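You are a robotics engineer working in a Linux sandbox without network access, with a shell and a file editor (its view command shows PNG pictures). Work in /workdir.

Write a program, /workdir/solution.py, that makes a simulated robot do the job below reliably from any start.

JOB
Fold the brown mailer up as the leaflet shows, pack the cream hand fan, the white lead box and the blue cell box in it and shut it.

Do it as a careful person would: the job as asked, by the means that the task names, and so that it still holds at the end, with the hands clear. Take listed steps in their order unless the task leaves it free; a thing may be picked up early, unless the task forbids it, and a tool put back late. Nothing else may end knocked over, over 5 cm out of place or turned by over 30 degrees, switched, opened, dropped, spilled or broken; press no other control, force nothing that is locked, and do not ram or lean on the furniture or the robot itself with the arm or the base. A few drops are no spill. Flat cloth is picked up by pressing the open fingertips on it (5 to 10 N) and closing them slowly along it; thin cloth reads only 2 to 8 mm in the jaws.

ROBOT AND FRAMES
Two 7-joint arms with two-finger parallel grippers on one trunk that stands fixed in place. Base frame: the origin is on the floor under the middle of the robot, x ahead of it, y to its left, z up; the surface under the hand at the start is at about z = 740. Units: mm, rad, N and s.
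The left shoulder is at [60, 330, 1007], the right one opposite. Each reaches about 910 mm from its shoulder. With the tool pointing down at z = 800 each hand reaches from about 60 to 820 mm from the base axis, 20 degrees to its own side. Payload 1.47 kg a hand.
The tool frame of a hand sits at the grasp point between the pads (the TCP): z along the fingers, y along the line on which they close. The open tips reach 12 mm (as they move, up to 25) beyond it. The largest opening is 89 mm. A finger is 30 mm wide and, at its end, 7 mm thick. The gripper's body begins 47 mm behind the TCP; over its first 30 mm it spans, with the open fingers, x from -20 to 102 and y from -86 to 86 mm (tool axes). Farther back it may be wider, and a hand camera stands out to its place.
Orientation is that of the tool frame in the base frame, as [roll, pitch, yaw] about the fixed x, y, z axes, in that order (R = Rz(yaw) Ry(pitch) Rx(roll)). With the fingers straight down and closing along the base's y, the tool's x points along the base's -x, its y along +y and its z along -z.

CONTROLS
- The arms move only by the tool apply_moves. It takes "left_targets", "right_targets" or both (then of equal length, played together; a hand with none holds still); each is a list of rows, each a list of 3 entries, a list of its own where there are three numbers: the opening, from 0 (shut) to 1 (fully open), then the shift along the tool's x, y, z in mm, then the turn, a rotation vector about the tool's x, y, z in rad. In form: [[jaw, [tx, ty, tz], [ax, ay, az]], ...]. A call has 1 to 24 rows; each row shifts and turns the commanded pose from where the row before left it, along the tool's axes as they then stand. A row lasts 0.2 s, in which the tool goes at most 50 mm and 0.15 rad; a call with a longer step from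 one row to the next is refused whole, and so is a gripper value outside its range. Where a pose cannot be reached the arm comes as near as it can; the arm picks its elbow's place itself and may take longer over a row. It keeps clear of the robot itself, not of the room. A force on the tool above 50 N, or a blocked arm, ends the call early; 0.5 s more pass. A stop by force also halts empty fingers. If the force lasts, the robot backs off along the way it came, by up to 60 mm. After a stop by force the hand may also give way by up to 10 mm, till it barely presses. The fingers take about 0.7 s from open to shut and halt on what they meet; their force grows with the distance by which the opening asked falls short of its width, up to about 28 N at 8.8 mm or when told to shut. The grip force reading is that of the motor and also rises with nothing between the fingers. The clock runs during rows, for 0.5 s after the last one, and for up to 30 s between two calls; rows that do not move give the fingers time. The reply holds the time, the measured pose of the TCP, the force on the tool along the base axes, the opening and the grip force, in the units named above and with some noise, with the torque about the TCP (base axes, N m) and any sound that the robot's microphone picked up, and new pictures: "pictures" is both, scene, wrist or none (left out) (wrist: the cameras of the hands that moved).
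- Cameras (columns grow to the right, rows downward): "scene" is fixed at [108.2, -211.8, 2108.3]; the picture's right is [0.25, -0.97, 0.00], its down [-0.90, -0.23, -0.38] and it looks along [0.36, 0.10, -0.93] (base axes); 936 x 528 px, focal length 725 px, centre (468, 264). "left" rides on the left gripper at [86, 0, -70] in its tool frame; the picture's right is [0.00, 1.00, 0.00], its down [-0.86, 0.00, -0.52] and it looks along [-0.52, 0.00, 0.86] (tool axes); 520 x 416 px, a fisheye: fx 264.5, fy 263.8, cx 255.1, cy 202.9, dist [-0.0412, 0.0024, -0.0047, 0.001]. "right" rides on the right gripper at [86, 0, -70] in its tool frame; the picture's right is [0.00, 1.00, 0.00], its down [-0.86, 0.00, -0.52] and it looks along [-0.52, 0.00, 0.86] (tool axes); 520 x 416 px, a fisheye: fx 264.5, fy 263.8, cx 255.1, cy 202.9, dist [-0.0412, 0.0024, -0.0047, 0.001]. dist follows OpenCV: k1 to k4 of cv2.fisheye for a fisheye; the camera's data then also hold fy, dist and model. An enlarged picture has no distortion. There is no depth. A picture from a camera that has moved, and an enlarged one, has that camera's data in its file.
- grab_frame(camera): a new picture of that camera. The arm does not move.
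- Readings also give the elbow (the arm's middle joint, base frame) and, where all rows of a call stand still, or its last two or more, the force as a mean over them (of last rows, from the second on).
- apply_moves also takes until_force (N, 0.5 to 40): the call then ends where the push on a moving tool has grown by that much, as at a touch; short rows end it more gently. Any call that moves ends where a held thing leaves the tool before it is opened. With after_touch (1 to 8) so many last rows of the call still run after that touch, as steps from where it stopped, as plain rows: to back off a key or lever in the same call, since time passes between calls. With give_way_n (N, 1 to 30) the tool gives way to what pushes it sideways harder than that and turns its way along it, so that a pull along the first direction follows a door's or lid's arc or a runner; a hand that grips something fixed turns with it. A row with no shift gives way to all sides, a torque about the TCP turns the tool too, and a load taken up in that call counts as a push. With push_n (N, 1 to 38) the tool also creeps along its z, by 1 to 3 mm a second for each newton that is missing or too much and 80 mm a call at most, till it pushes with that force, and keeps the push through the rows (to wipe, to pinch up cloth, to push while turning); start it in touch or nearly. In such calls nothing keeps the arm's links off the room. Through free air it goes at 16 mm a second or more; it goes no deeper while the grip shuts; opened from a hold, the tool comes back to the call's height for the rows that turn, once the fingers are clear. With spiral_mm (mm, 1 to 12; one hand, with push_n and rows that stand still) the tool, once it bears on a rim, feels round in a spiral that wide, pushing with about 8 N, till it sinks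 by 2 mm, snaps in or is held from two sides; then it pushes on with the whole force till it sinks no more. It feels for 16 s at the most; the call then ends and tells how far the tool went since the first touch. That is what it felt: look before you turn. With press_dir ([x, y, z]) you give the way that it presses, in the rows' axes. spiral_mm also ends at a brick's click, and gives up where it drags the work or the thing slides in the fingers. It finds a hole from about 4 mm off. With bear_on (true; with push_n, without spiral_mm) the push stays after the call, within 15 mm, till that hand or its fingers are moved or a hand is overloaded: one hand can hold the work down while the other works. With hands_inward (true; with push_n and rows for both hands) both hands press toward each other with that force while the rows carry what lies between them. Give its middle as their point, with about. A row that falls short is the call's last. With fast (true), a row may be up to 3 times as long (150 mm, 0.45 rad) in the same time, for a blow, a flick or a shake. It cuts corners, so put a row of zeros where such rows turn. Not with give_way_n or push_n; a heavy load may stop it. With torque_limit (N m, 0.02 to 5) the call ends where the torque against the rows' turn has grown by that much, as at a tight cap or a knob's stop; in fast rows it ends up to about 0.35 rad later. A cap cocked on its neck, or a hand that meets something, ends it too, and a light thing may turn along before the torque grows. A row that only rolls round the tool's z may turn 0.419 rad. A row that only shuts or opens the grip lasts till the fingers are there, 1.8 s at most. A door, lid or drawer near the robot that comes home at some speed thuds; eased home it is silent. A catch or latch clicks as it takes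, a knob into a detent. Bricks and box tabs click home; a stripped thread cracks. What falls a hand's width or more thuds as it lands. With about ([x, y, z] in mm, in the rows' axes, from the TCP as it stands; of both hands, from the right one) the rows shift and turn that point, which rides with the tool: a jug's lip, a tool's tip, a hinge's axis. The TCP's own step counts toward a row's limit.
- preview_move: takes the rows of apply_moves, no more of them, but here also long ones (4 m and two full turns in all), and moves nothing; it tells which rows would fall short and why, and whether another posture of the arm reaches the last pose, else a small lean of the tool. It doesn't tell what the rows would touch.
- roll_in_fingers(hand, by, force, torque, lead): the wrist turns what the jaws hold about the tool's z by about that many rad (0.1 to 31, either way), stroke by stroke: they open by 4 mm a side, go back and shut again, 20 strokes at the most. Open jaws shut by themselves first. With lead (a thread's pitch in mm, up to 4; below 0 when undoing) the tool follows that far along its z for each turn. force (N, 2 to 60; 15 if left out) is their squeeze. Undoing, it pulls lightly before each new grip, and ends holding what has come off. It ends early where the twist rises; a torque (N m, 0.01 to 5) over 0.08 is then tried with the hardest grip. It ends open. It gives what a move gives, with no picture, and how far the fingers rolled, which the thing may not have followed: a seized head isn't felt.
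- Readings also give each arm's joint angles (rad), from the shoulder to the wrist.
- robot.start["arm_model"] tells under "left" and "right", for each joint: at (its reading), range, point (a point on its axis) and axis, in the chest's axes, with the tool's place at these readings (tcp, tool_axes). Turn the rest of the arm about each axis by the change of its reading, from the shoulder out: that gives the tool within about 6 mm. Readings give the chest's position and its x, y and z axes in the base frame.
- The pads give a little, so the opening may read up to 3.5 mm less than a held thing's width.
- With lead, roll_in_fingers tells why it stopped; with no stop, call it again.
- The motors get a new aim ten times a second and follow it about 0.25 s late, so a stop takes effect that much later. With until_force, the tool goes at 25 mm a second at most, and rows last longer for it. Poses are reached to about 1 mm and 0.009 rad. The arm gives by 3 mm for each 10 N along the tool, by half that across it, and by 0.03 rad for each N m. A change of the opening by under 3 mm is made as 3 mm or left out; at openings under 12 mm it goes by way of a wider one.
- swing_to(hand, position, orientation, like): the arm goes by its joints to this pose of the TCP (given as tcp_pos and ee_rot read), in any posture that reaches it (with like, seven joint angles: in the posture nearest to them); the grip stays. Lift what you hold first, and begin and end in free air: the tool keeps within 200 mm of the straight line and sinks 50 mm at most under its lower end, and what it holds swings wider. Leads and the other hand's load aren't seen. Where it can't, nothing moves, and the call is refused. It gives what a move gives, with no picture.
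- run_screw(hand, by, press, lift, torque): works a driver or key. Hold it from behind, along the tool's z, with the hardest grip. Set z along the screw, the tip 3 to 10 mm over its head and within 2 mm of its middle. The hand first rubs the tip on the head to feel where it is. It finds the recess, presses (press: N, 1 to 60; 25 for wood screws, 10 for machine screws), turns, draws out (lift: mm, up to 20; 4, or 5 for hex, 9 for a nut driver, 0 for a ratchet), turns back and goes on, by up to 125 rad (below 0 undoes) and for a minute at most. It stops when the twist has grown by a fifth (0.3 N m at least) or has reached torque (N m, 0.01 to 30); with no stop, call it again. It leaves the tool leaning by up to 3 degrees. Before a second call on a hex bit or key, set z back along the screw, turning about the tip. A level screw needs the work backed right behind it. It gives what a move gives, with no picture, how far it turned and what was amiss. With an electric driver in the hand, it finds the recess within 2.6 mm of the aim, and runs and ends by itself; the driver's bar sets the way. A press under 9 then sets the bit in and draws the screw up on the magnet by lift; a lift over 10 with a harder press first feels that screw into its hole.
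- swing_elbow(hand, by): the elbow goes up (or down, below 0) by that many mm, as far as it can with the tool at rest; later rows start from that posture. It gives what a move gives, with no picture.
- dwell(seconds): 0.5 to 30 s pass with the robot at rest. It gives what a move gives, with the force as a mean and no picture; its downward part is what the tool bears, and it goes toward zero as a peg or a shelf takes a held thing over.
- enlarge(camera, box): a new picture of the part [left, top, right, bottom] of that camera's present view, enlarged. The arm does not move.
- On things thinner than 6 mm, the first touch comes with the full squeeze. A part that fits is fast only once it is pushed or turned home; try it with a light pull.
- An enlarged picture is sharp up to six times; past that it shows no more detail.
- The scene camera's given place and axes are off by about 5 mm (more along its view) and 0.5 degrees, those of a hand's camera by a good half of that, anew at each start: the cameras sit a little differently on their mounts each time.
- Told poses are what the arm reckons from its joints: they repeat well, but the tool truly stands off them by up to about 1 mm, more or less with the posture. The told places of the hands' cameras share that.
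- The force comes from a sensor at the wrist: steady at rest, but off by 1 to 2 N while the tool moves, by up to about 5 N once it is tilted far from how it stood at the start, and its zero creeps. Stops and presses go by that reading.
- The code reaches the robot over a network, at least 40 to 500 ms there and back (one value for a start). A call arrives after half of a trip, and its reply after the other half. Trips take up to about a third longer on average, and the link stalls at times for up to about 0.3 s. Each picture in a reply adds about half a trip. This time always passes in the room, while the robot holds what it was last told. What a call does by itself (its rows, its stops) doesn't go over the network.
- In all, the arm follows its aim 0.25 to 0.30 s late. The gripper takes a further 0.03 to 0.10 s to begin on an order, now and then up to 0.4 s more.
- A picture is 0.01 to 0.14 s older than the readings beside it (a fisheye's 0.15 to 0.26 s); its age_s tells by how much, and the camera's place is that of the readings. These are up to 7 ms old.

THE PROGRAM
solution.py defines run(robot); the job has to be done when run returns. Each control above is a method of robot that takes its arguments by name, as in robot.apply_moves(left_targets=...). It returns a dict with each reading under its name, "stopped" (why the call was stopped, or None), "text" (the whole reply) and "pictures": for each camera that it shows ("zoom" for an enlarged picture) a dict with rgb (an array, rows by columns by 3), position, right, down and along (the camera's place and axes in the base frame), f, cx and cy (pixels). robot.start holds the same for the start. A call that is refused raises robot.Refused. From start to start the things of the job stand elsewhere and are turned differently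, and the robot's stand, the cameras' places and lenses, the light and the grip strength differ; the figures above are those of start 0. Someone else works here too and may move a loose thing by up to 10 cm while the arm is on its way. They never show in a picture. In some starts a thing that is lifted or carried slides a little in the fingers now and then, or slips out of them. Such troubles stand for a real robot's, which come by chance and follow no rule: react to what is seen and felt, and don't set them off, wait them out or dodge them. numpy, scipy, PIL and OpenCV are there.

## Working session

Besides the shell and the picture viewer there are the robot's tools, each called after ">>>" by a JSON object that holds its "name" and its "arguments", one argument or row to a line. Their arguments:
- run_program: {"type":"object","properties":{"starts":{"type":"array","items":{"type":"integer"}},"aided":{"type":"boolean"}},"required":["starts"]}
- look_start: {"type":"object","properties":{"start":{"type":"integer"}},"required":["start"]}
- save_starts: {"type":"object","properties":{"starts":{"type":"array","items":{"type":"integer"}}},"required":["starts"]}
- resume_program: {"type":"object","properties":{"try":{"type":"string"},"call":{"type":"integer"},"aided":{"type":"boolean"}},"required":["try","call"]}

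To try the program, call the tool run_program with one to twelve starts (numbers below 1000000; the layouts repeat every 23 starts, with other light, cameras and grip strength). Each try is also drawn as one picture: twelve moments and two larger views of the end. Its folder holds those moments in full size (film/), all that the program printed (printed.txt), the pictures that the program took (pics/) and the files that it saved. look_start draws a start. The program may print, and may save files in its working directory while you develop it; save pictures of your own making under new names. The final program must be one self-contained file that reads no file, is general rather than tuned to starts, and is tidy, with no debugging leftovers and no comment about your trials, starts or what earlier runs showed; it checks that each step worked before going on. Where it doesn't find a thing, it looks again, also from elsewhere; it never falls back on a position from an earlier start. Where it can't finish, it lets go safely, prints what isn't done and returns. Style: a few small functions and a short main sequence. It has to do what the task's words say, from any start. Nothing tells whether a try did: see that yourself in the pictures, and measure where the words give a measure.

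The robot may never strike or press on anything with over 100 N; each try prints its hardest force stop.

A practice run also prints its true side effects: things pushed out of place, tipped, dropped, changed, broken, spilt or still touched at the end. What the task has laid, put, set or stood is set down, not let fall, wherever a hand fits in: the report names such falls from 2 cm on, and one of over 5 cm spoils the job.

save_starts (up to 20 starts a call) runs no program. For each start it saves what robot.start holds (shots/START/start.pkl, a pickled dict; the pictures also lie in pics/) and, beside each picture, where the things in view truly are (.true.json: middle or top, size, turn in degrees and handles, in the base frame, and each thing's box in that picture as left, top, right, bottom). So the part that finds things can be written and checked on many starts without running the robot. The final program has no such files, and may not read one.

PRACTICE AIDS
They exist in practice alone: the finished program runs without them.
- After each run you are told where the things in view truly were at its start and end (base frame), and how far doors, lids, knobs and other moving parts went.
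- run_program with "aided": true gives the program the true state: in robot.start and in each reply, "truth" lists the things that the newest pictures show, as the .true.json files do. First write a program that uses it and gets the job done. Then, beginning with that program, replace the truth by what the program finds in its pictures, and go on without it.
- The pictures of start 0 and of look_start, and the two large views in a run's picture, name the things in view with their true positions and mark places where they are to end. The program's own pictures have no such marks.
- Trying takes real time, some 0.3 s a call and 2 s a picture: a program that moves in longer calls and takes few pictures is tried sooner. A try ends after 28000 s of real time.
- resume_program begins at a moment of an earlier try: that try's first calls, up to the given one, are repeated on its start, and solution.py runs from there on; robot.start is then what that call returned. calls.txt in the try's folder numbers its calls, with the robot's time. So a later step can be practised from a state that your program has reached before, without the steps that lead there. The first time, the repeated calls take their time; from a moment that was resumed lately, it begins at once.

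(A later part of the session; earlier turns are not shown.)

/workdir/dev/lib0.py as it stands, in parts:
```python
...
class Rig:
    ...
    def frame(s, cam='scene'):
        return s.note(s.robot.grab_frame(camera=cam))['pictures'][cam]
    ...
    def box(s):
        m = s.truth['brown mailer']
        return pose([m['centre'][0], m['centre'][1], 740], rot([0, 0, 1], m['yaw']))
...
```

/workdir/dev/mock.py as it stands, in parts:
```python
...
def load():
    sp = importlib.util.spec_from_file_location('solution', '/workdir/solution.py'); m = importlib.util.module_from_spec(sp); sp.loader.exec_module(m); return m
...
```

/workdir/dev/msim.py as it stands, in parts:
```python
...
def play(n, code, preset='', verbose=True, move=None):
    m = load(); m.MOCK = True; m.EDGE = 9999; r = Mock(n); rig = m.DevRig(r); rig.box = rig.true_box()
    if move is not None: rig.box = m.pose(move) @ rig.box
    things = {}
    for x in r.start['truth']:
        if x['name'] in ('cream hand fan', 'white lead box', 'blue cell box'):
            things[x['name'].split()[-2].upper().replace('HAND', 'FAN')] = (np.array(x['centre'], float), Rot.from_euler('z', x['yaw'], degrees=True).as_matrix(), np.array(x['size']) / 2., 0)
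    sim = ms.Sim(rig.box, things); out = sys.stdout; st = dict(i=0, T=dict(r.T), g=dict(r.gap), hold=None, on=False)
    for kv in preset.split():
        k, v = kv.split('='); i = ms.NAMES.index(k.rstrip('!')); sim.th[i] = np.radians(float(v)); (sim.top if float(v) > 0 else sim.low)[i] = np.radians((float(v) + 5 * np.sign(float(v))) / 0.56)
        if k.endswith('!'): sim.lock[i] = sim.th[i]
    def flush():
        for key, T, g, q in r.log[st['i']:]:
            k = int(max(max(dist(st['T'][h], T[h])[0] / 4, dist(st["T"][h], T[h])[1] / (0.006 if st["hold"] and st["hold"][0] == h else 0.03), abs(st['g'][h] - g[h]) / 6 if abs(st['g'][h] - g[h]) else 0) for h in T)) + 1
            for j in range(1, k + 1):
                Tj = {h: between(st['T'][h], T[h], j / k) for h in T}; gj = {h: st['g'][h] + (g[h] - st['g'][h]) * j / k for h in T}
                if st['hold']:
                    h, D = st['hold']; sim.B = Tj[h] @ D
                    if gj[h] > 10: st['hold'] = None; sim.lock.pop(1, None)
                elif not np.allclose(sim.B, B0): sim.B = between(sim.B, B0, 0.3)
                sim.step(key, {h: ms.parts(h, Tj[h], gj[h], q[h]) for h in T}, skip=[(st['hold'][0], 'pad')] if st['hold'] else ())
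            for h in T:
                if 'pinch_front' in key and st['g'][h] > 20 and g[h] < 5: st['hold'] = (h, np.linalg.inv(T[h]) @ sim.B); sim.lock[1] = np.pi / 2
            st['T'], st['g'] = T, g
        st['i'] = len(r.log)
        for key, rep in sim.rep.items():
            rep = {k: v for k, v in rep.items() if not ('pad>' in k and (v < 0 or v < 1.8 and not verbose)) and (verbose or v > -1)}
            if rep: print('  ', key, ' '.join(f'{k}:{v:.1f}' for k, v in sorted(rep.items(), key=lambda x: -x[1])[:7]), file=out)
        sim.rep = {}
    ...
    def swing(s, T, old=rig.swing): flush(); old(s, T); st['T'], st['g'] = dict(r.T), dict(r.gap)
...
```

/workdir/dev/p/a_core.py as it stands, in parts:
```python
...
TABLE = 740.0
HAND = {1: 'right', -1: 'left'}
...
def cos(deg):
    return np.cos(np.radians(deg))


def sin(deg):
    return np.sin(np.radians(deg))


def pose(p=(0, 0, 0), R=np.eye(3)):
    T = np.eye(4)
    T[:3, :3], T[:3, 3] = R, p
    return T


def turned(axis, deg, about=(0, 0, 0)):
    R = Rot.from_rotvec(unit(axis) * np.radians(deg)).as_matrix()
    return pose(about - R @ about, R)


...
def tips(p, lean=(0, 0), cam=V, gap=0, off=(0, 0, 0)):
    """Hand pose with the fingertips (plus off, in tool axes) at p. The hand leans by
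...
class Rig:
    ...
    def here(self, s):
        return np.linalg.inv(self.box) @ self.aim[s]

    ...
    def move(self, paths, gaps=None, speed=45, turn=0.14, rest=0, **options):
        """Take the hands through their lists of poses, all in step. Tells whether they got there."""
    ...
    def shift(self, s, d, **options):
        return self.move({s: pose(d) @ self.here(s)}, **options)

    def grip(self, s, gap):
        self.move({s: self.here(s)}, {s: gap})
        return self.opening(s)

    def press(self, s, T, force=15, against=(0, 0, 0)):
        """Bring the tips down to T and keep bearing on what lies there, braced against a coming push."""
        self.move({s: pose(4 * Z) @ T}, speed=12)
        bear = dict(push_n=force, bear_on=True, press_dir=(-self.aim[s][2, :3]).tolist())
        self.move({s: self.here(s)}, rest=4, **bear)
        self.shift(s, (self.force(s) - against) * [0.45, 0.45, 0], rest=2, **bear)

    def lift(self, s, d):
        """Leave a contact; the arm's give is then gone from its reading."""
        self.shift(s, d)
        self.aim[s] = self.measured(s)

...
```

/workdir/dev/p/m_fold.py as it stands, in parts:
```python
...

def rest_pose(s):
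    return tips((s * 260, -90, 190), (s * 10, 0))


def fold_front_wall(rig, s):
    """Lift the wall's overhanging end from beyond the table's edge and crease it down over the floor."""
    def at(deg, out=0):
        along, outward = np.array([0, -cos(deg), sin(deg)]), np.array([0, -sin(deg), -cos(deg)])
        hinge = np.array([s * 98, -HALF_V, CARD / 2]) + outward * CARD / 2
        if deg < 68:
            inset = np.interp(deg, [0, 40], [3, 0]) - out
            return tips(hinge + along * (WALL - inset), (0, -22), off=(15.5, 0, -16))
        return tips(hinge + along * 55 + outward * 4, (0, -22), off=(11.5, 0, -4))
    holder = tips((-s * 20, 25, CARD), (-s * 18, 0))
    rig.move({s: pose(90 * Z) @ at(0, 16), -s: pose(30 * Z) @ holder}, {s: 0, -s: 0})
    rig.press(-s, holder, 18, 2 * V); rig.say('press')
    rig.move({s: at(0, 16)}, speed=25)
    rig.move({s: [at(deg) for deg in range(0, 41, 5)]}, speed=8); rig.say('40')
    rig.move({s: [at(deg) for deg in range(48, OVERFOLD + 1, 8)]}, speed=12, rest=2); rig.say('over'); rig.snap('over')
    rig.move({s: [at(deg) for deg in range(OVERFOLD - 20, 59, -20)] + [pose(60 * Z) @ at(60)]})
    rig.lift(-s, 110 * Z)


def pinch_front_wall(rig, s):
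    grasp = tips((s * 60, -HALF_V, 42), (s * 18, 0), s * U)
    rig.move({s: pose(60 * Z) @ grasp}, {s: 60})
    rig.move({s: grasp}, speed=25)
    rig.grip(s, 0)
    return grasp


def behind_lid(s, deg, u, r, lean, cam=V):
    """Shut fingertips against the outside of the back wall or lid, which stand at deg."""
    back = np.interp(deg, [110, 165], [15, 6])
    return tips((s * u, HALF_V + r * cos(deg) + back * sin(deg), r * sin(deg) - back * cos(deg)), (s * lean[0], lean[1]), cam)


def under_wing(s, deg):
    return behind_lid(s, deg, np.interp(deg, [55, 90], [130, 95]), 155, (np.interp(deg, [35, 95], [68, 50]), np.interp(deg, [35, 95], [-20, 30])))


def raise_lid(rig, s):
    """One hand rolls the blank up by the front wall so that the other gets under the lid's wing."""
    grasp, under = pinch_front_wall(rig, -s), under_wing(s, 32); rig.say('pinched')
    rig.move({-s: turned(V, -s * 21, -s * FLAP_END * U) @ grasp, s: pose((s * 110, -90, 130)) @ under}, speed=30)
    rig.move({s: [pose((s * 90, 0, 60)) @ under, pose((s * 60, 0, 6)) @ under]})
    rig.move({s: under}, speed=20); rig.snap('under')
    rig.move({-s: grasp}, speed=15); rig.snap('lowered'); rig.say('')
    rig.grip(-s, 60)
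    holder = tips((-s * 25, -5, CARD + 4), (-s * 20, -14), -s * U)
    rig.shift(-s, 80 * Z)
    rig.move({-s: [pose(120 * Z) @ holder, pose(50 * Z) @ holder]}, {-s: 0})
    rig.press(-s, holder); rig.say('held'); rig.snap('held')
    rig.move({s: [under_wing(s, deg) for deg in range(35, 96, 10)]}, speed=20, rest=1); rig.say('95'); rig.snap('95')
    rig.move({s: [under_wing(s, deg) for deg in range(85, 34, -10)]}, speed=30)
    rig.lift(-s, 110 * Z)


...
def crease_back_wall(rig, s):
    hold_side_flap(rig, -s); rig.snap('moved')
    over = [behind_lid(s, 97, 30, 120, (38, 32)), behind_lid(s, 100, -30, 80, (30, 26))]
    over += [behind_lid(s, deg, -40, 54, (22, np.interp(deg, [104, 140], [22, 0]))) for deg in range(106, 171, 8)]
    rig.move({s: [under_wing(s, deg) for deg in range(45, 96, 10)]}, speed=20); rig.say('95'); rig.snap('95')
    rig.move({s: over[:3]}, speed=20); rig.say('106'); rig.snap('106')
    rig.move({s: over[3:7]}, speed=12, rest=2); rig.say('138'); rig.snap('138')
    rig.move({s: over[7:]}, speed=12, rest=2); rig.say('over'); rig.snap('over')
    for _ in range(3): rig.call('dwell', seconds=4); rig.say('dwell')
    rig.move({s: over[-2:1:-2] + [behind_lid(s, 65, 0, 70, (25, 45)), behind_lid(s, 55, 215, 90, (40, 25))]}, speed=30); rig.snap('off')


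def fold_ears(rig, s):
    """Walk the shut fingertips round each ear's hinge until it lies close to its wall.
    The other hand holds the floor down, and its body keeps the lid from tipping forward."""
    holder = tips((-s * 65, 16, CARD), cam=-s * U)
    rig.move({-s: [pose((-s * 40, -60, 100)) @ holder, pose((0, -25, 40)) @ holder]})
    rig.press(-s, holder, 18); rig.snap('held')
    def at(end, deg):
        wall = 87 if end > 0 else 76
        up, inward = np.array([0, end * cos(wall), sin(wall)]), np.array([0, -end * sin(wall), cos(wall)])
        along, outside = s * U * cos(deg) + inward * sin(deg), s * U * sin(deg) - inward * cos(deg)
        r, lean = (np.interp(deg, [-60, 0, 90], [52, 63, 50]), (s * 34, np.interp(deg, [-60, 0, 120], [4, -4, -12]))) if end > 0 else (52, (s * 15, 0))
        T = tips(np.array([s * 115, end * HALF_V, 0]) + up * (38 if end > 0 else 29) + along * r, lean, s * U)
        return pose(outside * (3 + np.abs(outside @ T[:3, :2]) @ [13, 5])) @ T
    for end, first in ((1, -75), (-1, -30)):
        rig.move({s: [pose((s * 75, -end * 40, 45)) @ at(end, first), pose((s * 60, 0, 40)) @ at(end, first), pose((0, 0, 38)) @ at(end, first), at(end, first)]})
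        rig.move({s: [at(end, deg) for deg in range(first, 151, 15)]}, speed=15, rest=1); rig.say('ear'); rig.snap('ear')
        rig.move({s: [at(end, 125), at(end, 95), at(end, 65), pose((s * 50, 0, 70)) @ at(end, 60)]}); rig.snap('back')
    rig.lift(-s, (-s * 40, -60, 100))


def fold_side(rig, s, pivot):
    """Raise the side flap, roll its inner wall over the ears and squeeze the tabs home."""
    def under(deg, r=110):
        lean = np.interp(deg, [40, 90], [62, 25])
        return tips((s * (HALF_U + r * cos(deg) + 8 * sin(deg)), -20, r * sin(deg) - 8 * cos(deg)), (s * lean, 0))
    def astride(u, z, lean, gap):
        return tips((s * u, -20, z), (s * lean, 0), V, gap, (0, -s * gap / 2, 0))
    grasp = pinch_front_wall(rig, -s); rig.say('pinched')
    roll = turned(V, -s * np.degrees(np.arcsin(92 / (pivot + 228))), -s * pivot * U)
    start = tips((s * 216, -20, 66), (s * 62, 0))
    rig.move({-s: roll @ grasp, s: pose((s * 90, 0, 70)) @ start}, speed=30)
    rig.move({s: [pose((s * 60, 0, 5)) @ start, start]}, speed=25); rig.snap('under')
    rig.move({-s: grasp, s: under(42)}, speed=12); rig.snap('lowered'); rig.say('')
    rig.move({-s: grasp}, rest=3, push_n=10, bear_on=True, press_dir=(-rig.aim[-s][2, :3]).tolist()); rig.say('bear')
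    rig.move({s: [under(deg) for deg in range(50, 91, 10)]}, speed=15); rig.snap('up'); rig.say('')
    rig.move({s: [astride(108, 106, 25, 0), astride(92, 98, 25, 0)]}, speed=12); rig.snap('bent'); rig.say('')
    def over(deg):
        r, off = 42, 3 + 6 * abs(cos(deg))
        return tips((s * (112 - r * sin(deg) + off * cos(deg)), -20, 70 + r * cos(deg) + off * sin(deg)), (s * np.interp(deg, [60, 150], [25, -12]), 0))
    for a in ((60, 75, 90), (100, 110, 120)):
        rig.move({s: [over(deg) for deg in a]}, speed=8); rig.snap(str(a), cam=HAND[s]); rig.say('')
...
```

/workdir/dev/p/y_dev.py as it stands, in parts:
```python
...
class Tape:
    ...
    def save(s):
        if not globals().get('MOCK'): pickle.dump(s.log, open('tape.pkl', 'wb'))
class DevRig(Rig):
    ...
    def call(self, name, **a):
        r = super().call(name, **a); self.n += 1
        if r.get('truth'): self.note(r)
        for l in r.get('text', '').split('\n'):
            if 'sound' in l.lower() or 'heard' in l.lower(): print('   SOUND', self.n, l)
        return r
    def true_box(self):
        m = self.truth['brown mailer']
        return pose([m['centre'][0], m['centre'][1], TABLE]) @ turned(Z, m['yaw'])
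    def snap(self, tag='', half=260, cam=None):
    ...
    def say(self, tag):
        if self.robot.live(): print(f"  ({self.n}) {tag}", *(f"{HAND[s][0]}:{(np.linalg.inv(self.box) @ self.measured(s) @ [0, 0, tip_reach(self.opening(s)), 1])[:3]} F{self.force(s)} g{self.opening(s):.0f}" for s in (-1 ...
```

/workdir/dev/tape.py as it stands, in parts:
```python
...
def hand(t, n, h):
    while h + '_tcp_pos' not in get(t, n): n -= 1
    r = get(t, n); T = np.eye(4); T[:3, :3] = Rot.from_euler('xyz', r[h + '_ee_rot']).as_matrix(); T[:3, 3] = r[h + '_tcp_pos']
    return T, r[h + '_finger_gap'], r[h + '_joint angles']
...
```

View /workdir/runs/035_start5/film.png

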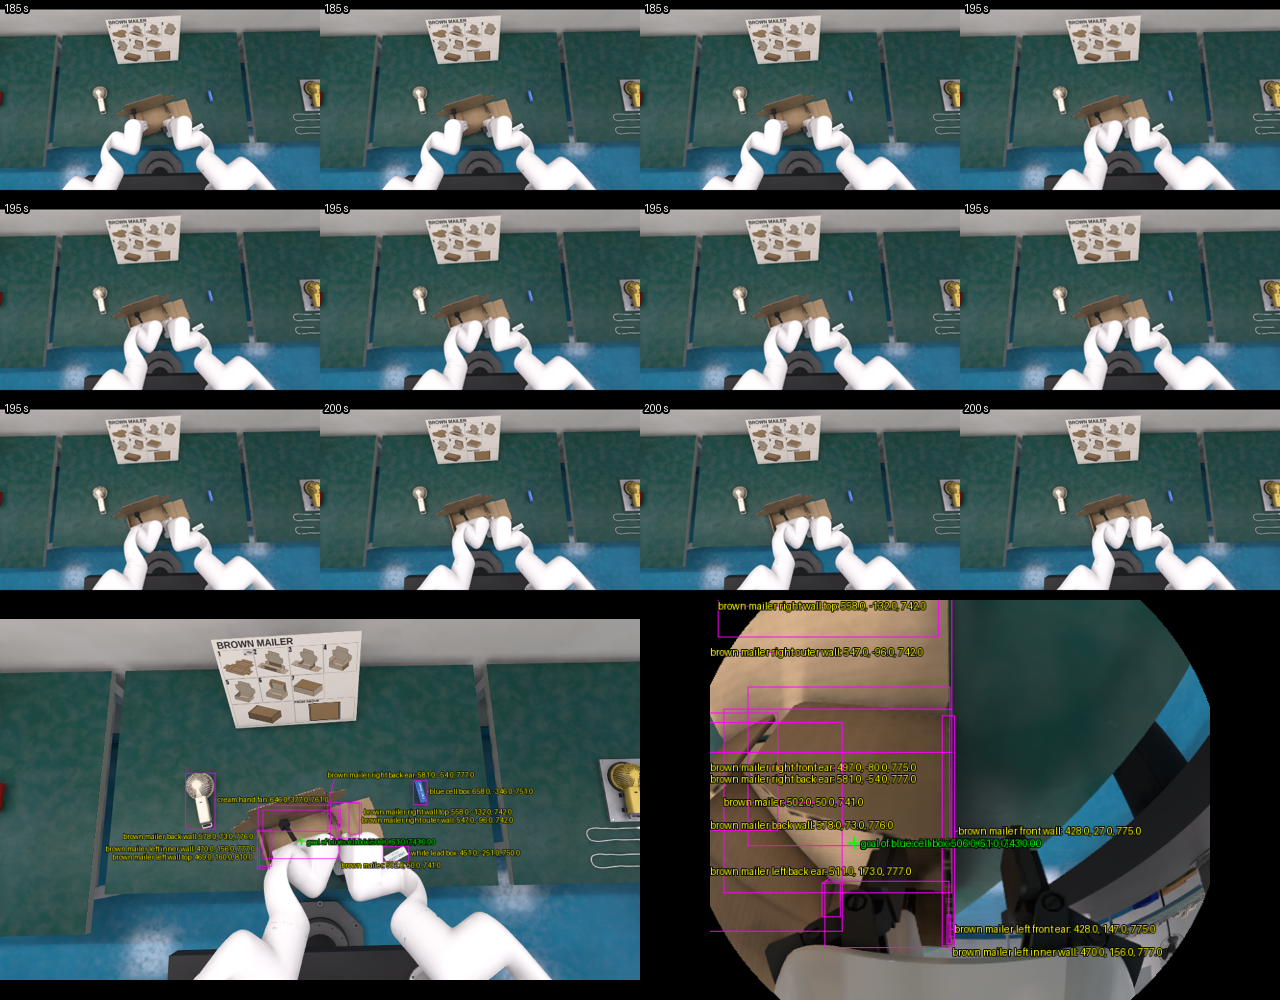

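```bash
cd /workdir; mkdir -p dev/old; cp -r dev/p dev/old/p035
cat > dev/p/b_model.py <<'E'

# The mailer's frame: u to the right, v toward the lid, z up, from the middle of the floor's underside.
HALF_U, HALF_V, CARD, WALL, FLAP_END = 118.2, 76.4, 2.8, 67.0, 259.5
PANELS = {  # parent, a point of the crease, and the outline of the flat blank's right half
    'floor': (None, None, [(0, -76.4), (118.2, -76.4), (118.2, 76.4), (0, 76.4)]),
    'front': ('floor', -HALF_V * V, [(0, -76.4), (115.1, -76.4), (115.1, -143.5), (11, -143.5), (0, -133)]),
    'back': ('floor', HALF_V * V, [(0, 76.4), (115.1, 76.4), (115.1, 144.9), (0, 144.9)]),
    'front_ear': ('front', 115.1 * U, [(115.1, -78), (186, -79), (186, -124), (162, -138), (115.1, -141)]),
    'back_ear': ('back', 115.1 * U, [(115.1, 78), (186, 79), (186, 124), (162, 138), (115.1, 141)]),
    'outer': ('floor', HALF_U * U, [(118.2, -76.4), (186.2, -76.4), (186.2, 76.4), (118.2, 76.4)]),
    'top': ('outer', 186.2 * U, [(186.2, -73), (193.1, -73), (193.1, 73), (186.2, 73)]),
    'inner': ('top', 193.1 * U, [(193.1, -73), (259.5, -70), (261, 0), (259.5, 70), (193.1, 73)]),
    'lid': ('back', 144.9 * V, [(0, 144.9), (107.5, 144.9), (107.5, 294), (0, 294)]),
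    'wing': ('lid', 107.5 * U, [(107.5, 147), (122, 152), (138, 165), (153, 186), (165, 210), (165, 266), (107.5, 287)]),
    'tuck': ('lid', 294 * V, [(0, 294), (102, 294), (102, 334), (96, 349), (80, 356), (0, 356)])}
BACK = 87  # degrees at which the creased back wall stands


def panel(name, s=1, **fold):
    """Pose of a panel on side s, with the named creases bent by so many degrees."""
    parent, crease, _ = PANELS[name]
    if parent is None:
        return np.eye(4)
    crease = crease * [s, 1, 1]
    return panel(parent, s, **fold) @ turned(np.cross(crease, Z), fold.get(name, 0), crease + CARD / 2 * Z)


def against(P, at, lean, cam=V):
    """Shut fingertips against the outer face of the panel with pose P, at a point of the flat blank."""
    T, outside = tips((P @ [*at, CARD / 2, 1])[:3], lean, cam), -P[:3, 2]
    return pose(outside * (3 + np.abs(outside @ T[:3, :2]) @ [13, 5])) @ T

E
python3 - <<'E'
t=open('/workdir/dev/p/m_fold.py').read()
a=t.index('def rest_pose'); b=t.index('def fold_ears')
head='\n'+t[a:b]
head=head.replace("OVERFOLD + 1","153").replace("OVERFOLD - 20","132")
head=head.replace('''def pinch_front_wall(rig, s):
    grasp = tips((s * 60, -HALF_V, 42), (s * 18, 0), s * U)
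    rig.move({s: pose(60 * Z) @ grasp}, {s: 60})
''','''def pinch_front_wall(rig, s, u=60, lean=18):
    grasp = tips((s * u, -HALF_V, 42), (s * lean, 0), s * U)
    rig.move({s: pose((0, -8, 60)) @ grasp}, {s: 60})
''')
head=head.replace('''def raise_lid(rig, s):
    """One hand rolls the blank up by the front wall so that the other gets under the lid's wing."""
    grasp, under = pinch_front_wall(rig, -s), under_wing(s, 32); rig.say('pinched')
''','''def slide_mailer(rig, s, spot):
    """Pinch the front wall and slide the mailer to spot; the hand keeps its hold."""
    grasp = pinch_front_wall(rig, s)
    rig.box = spot
    rig.move({s: [pose(Z) @ grasp, grasp]}, speed=25, turn=0.07)
    return grasp


def raise_lid(rig, s, grasp):
    """One hand rolls the blank up by the front wall so that the other gets under the lid's wing."""
    under = under_wing(s, 32)
''')
a=head.index("    rig.move({s: [under_wing(s, deg) for deg in range(45, 96, 10)]}")
head=head[:a]+'''    rig.move({s: [under_wing(s, deg) for deg in range(45, 96, 10)] + over[:3]}, speed=20); rig.say('106')
    rig.move({s: over[3:]}, speed=12, rest=2); rig.say('over'); rig.snap('over')
    for _ in range(3): rig.call('dwell', seconds=2); rig.say('dwell')
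    rig.snap('dwelt')
    rig.move({s: over[-2:1:-2] + [behind_lid(s, 65, 0, 70, (25, 45)), behind_lid(s, 55, 215, 90, (40, 25))]}, speed=30); rig.snap('off')
    rig.lift(-s, (-s * 30, 0, 110))


'''
open('/workdir/dev/p/m_fold.py','w').write(head+'''def fold_ears(rig, s):
    """Walk the shut fingertips round each ear's hinge until it lies close to its wall.
    The other hand holds the floor down, and its body keeps the lid from tipping forward."""
    def back(deg):
        at = s * (115 + np.interp(deg, [-60, 0, 90], [52, 63, 50])), 114
        return against(panel('back_ear', s, back=BACK, back_ear=deg), at, (s * 34, np.interp(deg, [-60, 0, 120], [4, -4, -12])), s * U)
    def front(deg):
        return against(panel('front_ear', s, front=72, front_ear=deg), (s * 167, -105), (s * 15, 0), s * U)
    holder = tips((-s * 65, 14, CARD), cam=-s * U)
    rig.move({-s: [pose((-s * 150, -20, 120)) @ holder, pose((-s * 40, -50, 100)) @ holder, pose((0, -25, 40)) @ holder],
              s: [pose((s * 75, -40, 60)) @ back(-75), pose((s * 60, 0, 40)) @ back(-75), pose(38 * Z) @ back(-75)]}, {s: 0, -s: 0})
    rig.press(-s, holder, 18); rig.snap('held')
    for ear, first in ((back, -75), (front, -30)):
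        rig.move({s: [pose(45 * Z) @ ear(first), ear(first)]})
        rig.move({s: [ear(deg) for deg in range(first, 151, 15)]}, speed=15, rest=1); rig.say('ear'); rig.snap('ear')
        rig.move({s: [ear(125), ear(95), ear(65), pose((s * 50, 0, 70)) @ ear(60)]})
    rig.lift(-s, (-s * 40, -50, 100))


def fold_side(rig, s, pivot):
    """Raise the side flap, roll its inner wall over the ears and push its tabs along the floor into their slots."""
    def under(deg):
        spin = np.interp(deg, [50, 90], [0, 90])
        return against(panel('outer', s, outer=deg), (s * 228, -10), (s * np.interp(deg, [40, 90], [62, 25]), 0), cos(spin) * V + s * sin(spin) * U)
    def over(deg):
        P = panel('inner', s, outer=90, top=min(deg, 95), inner=max(deg - 95, 0))
        return against(P, (s * np.interp(deg, [0, 90, 120, 150], [228, 233, 236, 247]), -10), (s * np.interp(deg, [0, 60, 150], [25, 15, -12]), 0), s * U)
    start = tips((s * 216, -10, 66), (s * 62, 0))
    rig.move({s: pose((s * 90, 0, 70)) @ start}, {s: 0})
    grasp = pinch_front_wall(rig, -s, 78); rig.say('pinched')
    roll = turned(V, -s * np.degrees(np.arcsin(92 / (pivot + 228))), -s * pivot * U)
    rig.move({-s: roll @ grasp}, speed=30)
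    rig.move({s: [pose((s * 60, 0, 5)) @ start, start]}, speed=25); rig.snap('under')
    rig.move({-s: grasp, s: under(42)}, speed=12)
    rig.move({-s: grasp}, rest=3, push_n=10, bear_on=True, press_dir=(-rig.aim[-s][2, :3]).tolist()); rig.say('bear')
    rig.move({s: [under(deg) for deg in range(50, 91, 10)]}, speed=15); rig.snap('up'); rig.say('')
    rig.move({s: [over(deg) for deg in range(15, 156, 10)]}, speed=12); rig.snap('rolled'); rig.say('')
    rig.move({s: tips((s * 140, -10, 16), (-s * 12, 0), s * U)}, speed=5, until_force=30); rig.say('pushed'); rig.snap('pushed')
    seat = tips((s * 114, -10, 72), cam=s * U)
    rig.move({s: [tips((s * 80, -10, 16), (-s * 12, 0), s * U), pose((-s * 30, 0, 15)) @ seat, pose(12 * Z) @ seat]}, speed=25); rig.snap('let go')
    rig.move({s: pose(-12 * Z) @ seat}, speed=3, until_force=15); rig.say('seated'); rig.snap('seated')
    rig.move({s: pose((s * 60, 0, 70)) @ seat})
    rig.grip(-s, 50); rig.lift(-s, 90 * Z)

''')
open('/workdir/dev/p/n_lid.py','w').write('''
def fold_wings(rig):
    """Both hands pinch a wing from above; each in turn creases its own while the other steadies the lid."""
    def grasp(s, deg):
        upright = tips((s * 143, HALF_V + 0, 180), (s * 24, 0), -s * U)
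        return panel('wing', s, back=BACK, wing=deg) @ np.linalg.inv(panel('back', back=90)) @ upright
    def off(s, deg):
        return grasp(s, deg) @ pose(-55 * Z)
    rig.move({s: pose((s * 40, -90, 20)) @ off(s, 0) for s in HAND}, {s: 70 for s in HAND})
    rig.move({s: [off(s, 0), grasp(s, 0)] for s in HAND}, speed=25); rig.snap('astride')
    rig.move({s: grasp(s, 0) for s in HAND}, {s: 0 for s in HAND}); rig.say('pinched')
    for s in HAND:
        rig.move({s: [grasp(s, deg) for deg in range(10, WING + 1, 10)]}, speed=15, rest=1); rig.say('wing'); rig.snap('wing')
        rig.move({s: [grasp(s, deg) for deg in range(WING - 10, 59, -10)]})
    rig.move({s: grasp(s, 60) for s in HAND}, {s: 24 for s in HAND})
    rig.move({s: [off(s, 60), pose((s * 70, -50, 0)) @ off(s, 60)] for s in HAND}); rig.snap('wings')
WING = 120


def fold_tuck(rig, s):
    """Pinch the tuck flap and crease it forward, tipping the lid back to make room for the hand."""
    def grasp(lid, deg):
        upright = tips((s * 50, HALF_V, 250), (s * 28, 0), s * U)
        return panel('tuck', back=BACK, lid=lid, tuck=deg) @ np.linalg.inv(panel('back', back=90)) @ upright
    def off(lid, deg):
        return grasp(lid, deg) @ pose(-60 * Z)
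    rig.move({s: [pose((s * 120, -80, 0)) @ off(0, 0), off(0, 0)]}, {s: 70})
    rig.move({s: grasp(0, 0)}, speed=25)
    rig.grip(s, 0); rig.say('pinched')
    rig.move({s: [grasp(-deg * 0.3, deg) for deg in range(10, 111, 10)]}, speed=15, rest=1); rig.say('tuck'); rig.snap('tuck')
    rig.move({s: [grasp(-22, 92), grasp(-10, 76), grasp(2, 64), grasp(12, 56), grasp(3, 56)]}, speed=20)
    rig.grip(s, 24)
    rig.move({s: off(3, 56)}); rig.snap('tucked')


def shut_lid(rig, s):
    """Hand s lowers the lid; the other lets go of the front wall and steers the tuck flap in behind it."""
    def lid(deg, v=235):
        lean = s * np.interp(deg, [20, 90], [35, 20]), np.interp(deg, [0, 50, 90], [25, 10, 0])
        return against(panel('lid', back=BACK, lid=deg), (s * 35, v), lean, s * U)
    def tuck(lid, deg):
        return against(panel('tuck', back=BACK, lid=lid, tuck=deg), (-s * 25, 328), (-s * 35, -8))
    rig.move({s: [pose((s * 190, -120, 110)) @ lid(0), pose((s * 190, 35, 50)) @ lid(0), pose((0, 35, 30)) @ lid(0)]}, {s: 0}); rig.snap('behind')
    rig.move({s: [lid(deg) for deg in range(-5, 26, 10)]}, speed=15); rig.say('25'); rig.snap('25')
    rig.grip(-s, 40)
    rig.move({-s: [pose((-s * 30, -10, 45)) @ rig.here(-s), pose((-s * 110, -70, 40)) @ tuck(55, 45)]})
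    rig.move({s: [lid(deg) for deg in range(35, 56, 10)], -s: pose((0, -25, 30)) @ tuck(55, 45)}, {-s: 0}, speed=15); rig.say('55'); rig.snap('55')
    rig.move({-s: [tuck(55, deg) for deg in range(45, 111, 13)]}, speed=10); rig.say('flap'); rig.snap('flap')
    rig.move({s: [lid(deg) for deg in (62, 68, 74)], -s: [tuck(deg, 110) for deg in (62, 68, 74)]}, speed=8); rig.say('74'); rig.snap('74', cam=HAND[-s])
    rig.move({-s: [pose((0, -30, 10)) @ tuck(74, 110), pose((-s * 120, -30, 70)) @ tuck(74, 110)]}, speed=25); rig.snap('in')
    rig.move({s: [lid(deg) for deg in (80, 86, 92)]}, speed=8); rig.say('92'); rig.snap('92')
    rig.move({s: pose(-15 * Z) @ lid(92)}, speed=3, until_force=15); rig.say('pressed'); rig.snap('pressed')
    rig.move({s: pose(60 * Z) @ lid(92)}); rig.snap('shut')

''')
open('/workdir/dev/p/k_items.py','w').write('''
ITEMS = {  # hand, grip place along the item, its width there, height of the fingertips, and place in the mailer (u, v, turn, lean)
    'cream hand fan': (-1, -22, 36, 8, (-3, 14, 198, -7)),
    'white lead box': (1, 0, 30, 9, (52, -47, 0, 10)),
    'blue cell box': (1, 0, 22, 10, (56, -11, 0, 0))}


def pick(rig, name):
    """Grip the item where it is seen to lie. Gives the hand's pose in the item's frame."""
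    s, along, width, height, _ = ITEMS[name]
    T = np.linalg.inv(rig.box) @ find_item(rig, name)
    if s > 0 and T[:3, 0] @ (V + 0.6 * U) < 0:
        T = T @ turned(Z, 180)
    hold = tips((along, 0, height), cam=U, gap=width)
    rig.move({s: pose(110 * Z) @ T @ hold}, {s: width + 30})
    rig.move({s: T @ hold}, speed=25)
    rig.grip(s, 0); rig.say('gripped')
    return T, hold


def park(rig, name, u):
    s = ITEMS[name][0]
    T, hold = pick(rig, name)
    there = pose((u - T[0, 3]) * U) @ T @ hold
    rig.move({s: [pose(4 * Z) @ T @ hold, pose(4 * Z) @ there, there]}, speed=30)
    rig.grip(s, ITEMS[name][2] + 20)
    rig.shift(s, 110 * Z)


def pack(rig, name):
    s, _, width, _, (u, v, turn, lean) = ITEMS[name]
    T, hold = pick(rig, name)
    there = pose((u, v, CARD)) @ turned(U, -lean) @ turned(Z, turn) @ hold
    rig.move({s: [pose(85 * Z) @ T @ hold, pose((0, -15, 85)) @ there, pose(22 * Z) @ there]}, speed=35); rig.say('over'); rig.snap('over')
    rig.move({s: pose(-3 * Z) @ there}, speed=4, until_force=3); rig.say('down')
    rig.grip(s, width + 7)
    rig.move({s: [rig.here(s) @ pose(-70 * Z), pose((s * 60, -20, 110)) @ there]}, speed=30); rig.snap('packed')

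''')
E
cat > dev/p/z_run.py <<'E'

def find_item(rig, name):
    rig.call('grab_frame', camera='scene'); m = rig.truth[name]
    return pose([*m['centre'][:2], TABLE]) @ turned(Z, m['yaw'] + (90 if 'fan' in name else 0))
def run(robot):
    rig = DevRig(robot)
    try: job(rig)
    finally: rig.robot.save()
def job(rig):
    spot = pose((max(min(450, EDGE + 140), EDGE + 95), 0, TABLE)) @ turned(Z, -90)
    rig.box = spot
    for h in HAND: rig.swing(h, tips((h * 300, -20, 190)))
    for name in ITEMS:
        u = (np.linalg.inv(spot) @ find_item(rig, name))[0, 3]; need = 390 if 'fan' in name else 330
        if abs(u) < need: park(rig, name, np.sign(u) * (need + 10))
    rig.box = rig.true_box()
    s = 1 if rig.box[0, 0] < 0 else -1
    for _ in range(3):
        need = (rig.box @ [s * 98, -143.5, 0, 1])[0] - (EDGE - 16)
        if need < 6: break
        T = tips((0, 60, CARD), gap=88.8)
        rig.move({-s: pose(25 * Z) @ T, s: rest_pose(s)}, {-s: 88.8}); rig.press(-s, T, 6)
        rig.shift(-s, rig.box[0, :3] * -need * 1.4, speed=5, push_n=6); rig.shift(-s, 40 * Z)
        rig.snap('dragged'); rig.box = rig.true_box()
    fold_front_wall(rig, s); rig.snap('front'); rig.box = rig.true_box()
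    rig.move({1: rest_pose(1)})
    raise_lid(rig, 1, slide_mailer(rig, -1, spot)); rig.snap('raised'); rig.box = rig.true_box()
    crease_back_wall(rig, 1); rig.snap('back'); rig.box = rig.true_box()
    for s in HAND: fold_ears(rig, s)
    rig.snap('ears'); rig.box = rig.true_box()
    for s, pivot in ((1, FLAP_END), (-1, HALF_U)):
        fold_side(rig, s, pivot); rig.snap('side'); rig.box = rig.true_box()
    rig.move({s: rest_pose(s) for s in HAND})
    for name in ITEMS: pack(rig, name); rig.move({ITEMS[name][0]: rest_pose(ITEMS[name][0])})
    rig.snap('packed'); rig.box = rig.true_box()
    fold_wings(rig); rig.box = rig.true_box()
    rig.move({-1: rest_pose(-1)}); pinch_front_wall(rig, -1, 70, 30)
    fold_tuck(rig, 1)
    shut_lid(rig, 1)
    rig.move({s: rest_pose(s) for s in HAND}); rig.call('dwell', seconds=10); rig.snap('end')
EDGE = 338
E
dev/rp; python3 - <<'E'
import json,glob
for f in glob.glob('/workdir/shots/5/pics/*scene.true.json'):
    for v in json.load(open(f)).values():
        if isinstance(v,list):
            for x in v:
                if 'mailer' not in x['name']: print(x)
E
```

```text
REPLAY = None
{'name': 'cream hand fan', 'centre': [646.0, 377.0, 761.0], 'size': [92.0, 189.0, 42.0], 'yaw': -78.0, 'tilt': 4, 'foot_top_z': [733.0, 789.0], 'handles': [[610.0, 370.0, 756.0]], 'box': [271, 225, 314, 307]}
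{'name': 'white lead box', 'centre': [451.0, -251.0, 750.0], 'size': [74.0, 30.0, 20.0], 'yaw': 117.0, 'tilt': 0, 'foot_top_z': [740.0, 760.0], 'box': [560, 332, 597, 360]}
{'name': 'blue cell box', 'centre': [658.0, -346.0, 751.0], 'size': [74.0, 22.0, 22.0], 'yaw': -169.0, 'tilt': 0, 'foot_top_z': [740.0, 762.0], 'box': [604, 236, 624, 271]}
```

```bash
cd /workdir; python3 - <<'E'
p='dev/msim.py'; t=open(p).read()
t=t.replace("    if move is not None: rig.box = m.pose(move) @ rig.box\n","    import os\n    if os.environ.get('SPOT'): rig.box = m.pose((float(os.environ['SPOT']), 0, 740)) @ m.turned(m.Z, -90)\n")
t=t.replace("    sim = ms.Sim(rig.box, things)","    if os.environ.get('SPOT'): things = {k: (np.array([rig.box[0, 3] + 50, 400 if k == 'FAN' else -340, v[0][2]]), *v[1:]) for k, v in things.items()}\n    sim = ms.Sim(rig.box, things)")
t=t.replace("if 'pinch_front' in key and st['g'][h] > 20","if 'pinch_front' in key and not os.environ.get('NOHOLD') and st['g'][h] > 20")
open(p,'w').write(t)
E
export SPOT=470; (python3 dev/msim.py 5 'rig.swing(1, behind_lid(1, 55, 215, 90, (40, 25))); rig.swing(-1, tips((-196,-10,120),(-36,0),-U+V))
for s in HAND: fold_ears(rig, s)' 'fw=70 bw=87 lbe=-42 rbe=-42' q > /tmp/a.txt &
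python3 dev/msim.py 5 'rig.swing(1, tips((120,-40,130),cam=U)); rig.swing(-1, tips((-180,-50,100),(-15,0),-U))
for s, pivot in ((1, FLAP_END), (-1, HALF_U)): fold_side(rig, s, pivot)' 'fw=70 bw=87 lbe=76 rbe=76 lfe=78 rfe=78' q > /tmp/b.txt; wait); cat /tmp/a.txt /tmp/b.txt
```

```text
[held] fw=70 bw=87 lbe=-42 rbe=-42
   fold_ears:303 l.knob>lid:0.0 r.fing>rbe:-0.0 r.knuck>rlw:-0.6 r.link>rlw:-0.9
[ear] fw=70 bw=85 lbe=-42 rbe=147
   fold_ears:302 r.link>rfe:0.1
   fold_ears:303 r.fing>rfe:0.2 r.link>rfe:0.1
[ear] fw=68 bw=87 lbe=-42 rfe=148 rbe=36
   fold_ears:298 l.body>llw:0.0 l.link>llw:-0.0 l.knuck>llw:-0.2
[held] fw=70 bw=87 lbe=-42 rfe=78 rbe=36
   fold_ears:303 r.knob>lid:0.0 l.fing>lbe:-0.0 l.knuck>llw:-0.1 l.link>llw:-0.5
[ear] fw=70 bw=85 lbe=147 rfe=78 rbe=36
   fold_ears:302 l.link>lfe:0.1
   fold_ears:303 l.fing>lfe:0.2 l.link>lfe:0.1
[ear] fw=70 bw=87 lfe=148 lbe=35 rfe=78 rbe=36
[end] fw=70 bw=87 lfe=78 lbe=35 rfe=78 rbe=36
start 5 s=-1 67s {}
   pinch_front_wall:232 l.fing>fw:0.6
   fold_side:320 l.fing>fw:0.4
   fold_side:321 l.fing>fw:0.4 r.link>riw:0.1 r.knuck>riw:-0.9
[under] fw=90 bw=87 lfe=78 lbe=76 rfe=78 rbe=76 row=7 rwt=6 riw=6
   fold_side:322 l.fing>fw:0.4 r.link>riw:0.1
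   fold_side:323 l.fing>fw:0.4
   fold_side:324 l.fing>fw:0.4
[up] fw=90 bw=87 lfe=78 lbe=76 rfe=78 rbe=76 row=84 rwt=9 riw=7
   fold_side:325 r.pad>riw:4.5 l.fing>fw:0.4 r.fing>riw:0.0
[rolled] fw=90 bw=87 lfe=78 lbe=76 rfe=78 rbe=76 row=71 rwt=76 riw=49
   fold_side:326 r.pad>riw:4.5 l.fing>fw:0.4 r.fing>riw:0.2 r.link>rfe:0.0
[pushed] fw=90 bw=87 lfe=78 lbe=76 rfe=53 rbe=76 row=24 rwt=97 riw=54
   fold_side:328 r.pad>riw:4.5 l.fing>fw:0.4 r.fing>riw:0.0 r.link>rfe:-1.0
[let go] fw=90 bw=87 lfe=78 lbe=76 rfe=78 rbe=76 row=45 rwt=49 riw=25
   fold_side:329 l.fing>fw:0.4 r.inner>riw:0.1 r.link>riw:0.0
[seated] fw=90 bw=87 lfe=78 lbe=76 rfe=78 rbe=76 row=45 rwt=49 riw=25
   fold_side:330 l.fing>fw:0.4 r.inner>riw:0.0 r.link>riw:0.0
   fold_side:331 l.fing>fw:-1.0
   pinch_front_wall:232 r.fing>fw:0.6
   fold_side:320 r.fing>fw:0.4
   fold_side:321 r.fing>fw:0.4 l.link>liw:0.1
[under] fw=90 bw=87 lfe=78 lbe=76 low=5 lwt=3 liw=2 rfe=78 rbe=76 row=46 rwt=50 riw=25
   fold_side:322 r.fing>fw:0.4 l.link>liw:0.1 l.fing>liw:-0.5
   fold_side:323 r.fing>fw:0.4
   fold_side:324 r.fing>fw:0.4
[up] fw=90 bw=87 lfe=78 lbe=76 low=84 lwt=8 liw=7 rfe=78 rbe=76 row=46 rwt=50 riw=25
   fold_side:325 l.pad>liw:4.5 r.fing>fw:0.4 l.fing>liw:0.0
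[rolled] fw=90 bw=87 lfe=78 lbe=76 low=70 lwt=76 liw=50 rfe=78 rbe=76 row=46 rwt=50 riw=25
   fold_side:326 l.pad>liw:4.5 r.fing>fw:0.4 l.fing>liw:0.3 l.link>lfe:0.0
[pushed] fw=90 bw=87 lfe=53 lbe=76 low=25 lwt=97 liw=54 rfe=78 rbe=76 row=46 rwt=50 riw=25
   fold_side:328 l.pad>liw:4.5 r.fing>fw:0.4 l.fing>liw:0.0 l.link>lfe:-0.6
[let go] fw=90 bw=87 lfe=78 lbe=76 low=46 lwt=49 liw=25 rfe=78 rbe=76 row=46 rwt=50 riw=25
   fold_side:329 r.fing>fw:0.4 l.inner>liw:0.1 l.link>liw:0.0
[seated] fw=90 bw=87 lfe=78 lbe=76 low=45 lwt=49 liw=25 rfe=78 rbe=76 row=46 rwt=50 riw=25
   fold_side:330 r.fing>fw:0.4 l.inner>liw:0.0 l.link>liw:-0.0
   fold_side:331 r.fing>fw:-1.0
[end] fw=70 bw=87 lfe=78 lbe=76 low=46 lwt=49 liw=26 rfe=78 rbe=76 row=46 rwt=50 riw=25
start 5 s=-1 81s {}
```

```bash
cd /workdir; sed -i 's/s: \[pose((s \* 75, -40, 60)) @ back(-75), pose((s \* 60, 0, 40)) @ back(-75)/s: [pose((s * 100, -120, 60)) @ back(-75), pose((s * 80, 0, 40)) @ back(-75)/' dev/p/m_fold.py; dev/mk
export SPOT=470 NOHOLD=1; B='fw=90! bw=87! lbe=90 rbe=90 lfe=90 rfe=90 low=90! row=90! lwt=85! rwt=85! liw=95! riw=95!'
(python3 dev/msim.py 5 'fold_wings(rig); rig.move({-1: rest_pose(-1)}); pinch_front_wall(rig, -1, 70, 30); fold_tuck(rig,1)' "$B" q > /tmp/a.txt &
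python3 dev/msim.py 5 'rig.swing(1, tips((100,-20,330),(25,-40),U)); pinch_front_wall(rig, -1, 70, 30); shut_lid(rig,1)' "$B lw=60 rw=60 tuck=56" q > /tmp/b.txt 2>&1 ;  python3 dev/msim.py 5 'rig.swing(1, tips((100,-20,330),(25,-40),U)); pinch_front_wall(rig, -1, 70, 30); shut_lid(rig,1)' "$B llw=60 rlw=60 tuck=56" q > /tmp/b.txt; wait); cat /tmp/a.txt /tmp/b.txt | sed 's/fw=90 bw=8[0-9]//; s/lfe=90 lbe=90 low=90 lwt=85 liw=95//; s/rfe=90 rbe=90 row=90 rwt=85 riw=95//'
```

```text
Traceback (most recent call last):
  File "/workdir/dev/msim.py", line 44, in <module>
    for n in sys.argv[1].split(','): play(int(n), sys.argv[2], sys.argv[3] if len(sys.argv) > 3 else '', len(sys.argv) <= 4)
                                     ~~~~^^^^^^^^^^^^^^^^^^^^^^^^^^^^^^^^^^^^^^^^^^^^^^^^^^^^^^^^^^^^^^^^^^^^^^^^^^^^^^^^^^^
  File "/workdir/dev/msim.py", line 16, in play
    k, v = kv.split('='); i = ms.NAMES.index(k.rstrip('!')); sim.th[i] = np.radians(float(v)); (sim.top if float(v) > 0 else sim.low)[i] = np.radians((float(v) + 5 * np.sign(float(v))) / 0.56)
                                                                                    ~~~~~^^^
ValueError: could not convert string to float: '90!'
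Traceback (most recent call last):
  File "/workdir/dev/msim.py", line 44, in <module>
    for n in sys.argv[1].split(','): play(int(n), sys.argv[2], sys.argv[3] if len(sys.argv) > 3 else '', len(sys.argv) <= 4)
                                     ~~~~^^^^^^^^^^^^^^^^^^^^^^^^^^^^^^^^^^^^^^^^^^^^^^^^^^^^^^^^^^^^^^^^^^^^^^^^^^^^^^^^^^^
  File "/workdir/dev/msim.py", line 16, in play
    k, v = kv.split('='); i = ms.NAMES.index(k.rstrip('!')); sim.th[i] = np.radians(float(v)); (sim.top if float(v) > 0 else sim.low)[i] = np.radians((float(v) + 5 * np.sign(float(v))) / 0.56)
                                                                                    ~~~~~^^^
ValueError: could not convert string to float: '90!'
```

```bash
cd /workdir; cat > dev/lidsim <<'E'
#!/bin/bash
export SPOT=${SPOT:-470} NOHOLD=1; B='fw!=90 bw!=87 lbe!=90 rbe!=90 lfe!=90 rfe!=90 low!=90 row!=90 lwt!=85 rwt!=85 liw!=95 riw!=95'
python3 /workdir/dev/msim.py 5 "$1" "$B $2" q 2>&1 | sed -E 's/ (fw|[lr]fe|[lr]be|[lr]ow|[lr]wt|[lr]iw)=[0-9]+//g'
E
chmod +x dev/lidsim
dev/lidsim 'fold_wings(rig); rig.move({-1: rest_pose(-1)}); pinch_front_wall(rig, -1, 70, 30); fold_tuck(rig,1)' > /tmp/a.txt &
dev/lidsim 'rig.swing(1, tips((100,-20,330),(25,-40),U)); pinch_front_wall(rig, -1, 70, 30); shut_lid(rig,1)' "llw=60 rlw=60 tuck=56" > /tmp/b.txt; wait; cat /tmp/a.txt /tmp/b.txt
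```

```text
[astride] bw=87
   fold_wings:343 l.pad>llw:2.4 r.pad>rlw:2.3
   fold_wings:345 r.pad>rlw:3.3 l.pad>llw:2.6
[wing] bw=87 llw=-4 rlw=122
   fold_wings:346 r.pad>rlw:2.8 l.pad>llw:2.6
   fold_wings:345 l.pad>llw:4.6 r.pad>rlw:4.2
[wing] bw=87 lid=-2 llw=35 rlw=80
[wings] bw=87 llw=35 rlw=64
   pinch_front_wall:232 l.fing>fw:0.4
   fold_tuck:359 l.fing>fw:0.5
   fold_tuck:360 l.fing>fw:0.5
   fold_tuck:361 r.pad>tuck:2.3 r.fing>tuck:0.8 l.fing>fw:0.5
   fold_tuck:362 r.pad>tuck:3.5 r.fing>tuck:1.7 l.fing>fw:0.5 r.inner>tuck:-0.6
[tuck] bw=87 lid=-31 tuck=110 llw=35 rlw=64
   fold_tuck:363 r.pad>tuck:2.5 r.fing>tuck:1.0 l.fing>fw:0.5
   fold_tuck:364 l.fing>fw:0.5
   fold_tuck:365 l.fing>fw:0.5
[tucked] bw=87 lid=-17 tuck=57 llw=35 rlw=64
[end] bw=87 lid=-17 tuck=57 llw=35 rlw=64
start 5 s=-1 59s {'fold_tuck:362 r J5': 3, 'fold_tuck:363 r J5': 9}
   pinch_front_wall:232 l.fing>fw:0.4
   shut_lid:375 l.fing>fw:0.5
[behind] bw=87 tuck=56 llw=60 rlw=60
   shut_lid:376 l.fing>fw:0.5 r.link>tuck:0.0 r.link>lid:0.0 r.knuck>lid:0.0 r.knuck>tuck:-0.0
[25] bw=87 lid=24 tuck=56 llw=60 rlw=60
   shut_lid:377 r.link>tuck:0.0 r.link>lid:0.0 r.knuck>lid:-0.4 r.knuck>tuck:-0.5
   shut_lid:378 r.link>tuck:0.0 r.link>lid:0.0 r.knuck>lid:-0.4 r.knuck>tuck:-0.5
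   shut_lid:379 r.link>tuck:0.0 r.link>lid:-0.0 r.knuck>lid:-0.4 r.knuck>tuck:-0.5
[55] bw=87 lid=54 tuck=56 llw=60 rlw=60
   shut_lid:380 l.pad>tuck:2.8
[flap] bw=85 lid=60 tuck=96 llw=60 rlw=60
   shut_lid:381 l.pad>tuck:2.5
[74] bw=87 lid=74 tuck=110 llw=60 rlw=60
[in] bw=87 lid=73 tuck=58 llw=60 rlw=60
[92] bw=87 lid=91 tuck=57 llw=60 rlw=60
[pressed] bw=87 lid=101 tuck=43 llw=60 rlw=60
[shut] bw=87 lid=59 tuck=56 llw=60 rlw=60
[end] bw=87 lid=59 tuck=56 llw=60 rlw=60
start 5 s=-1 45s {}
```

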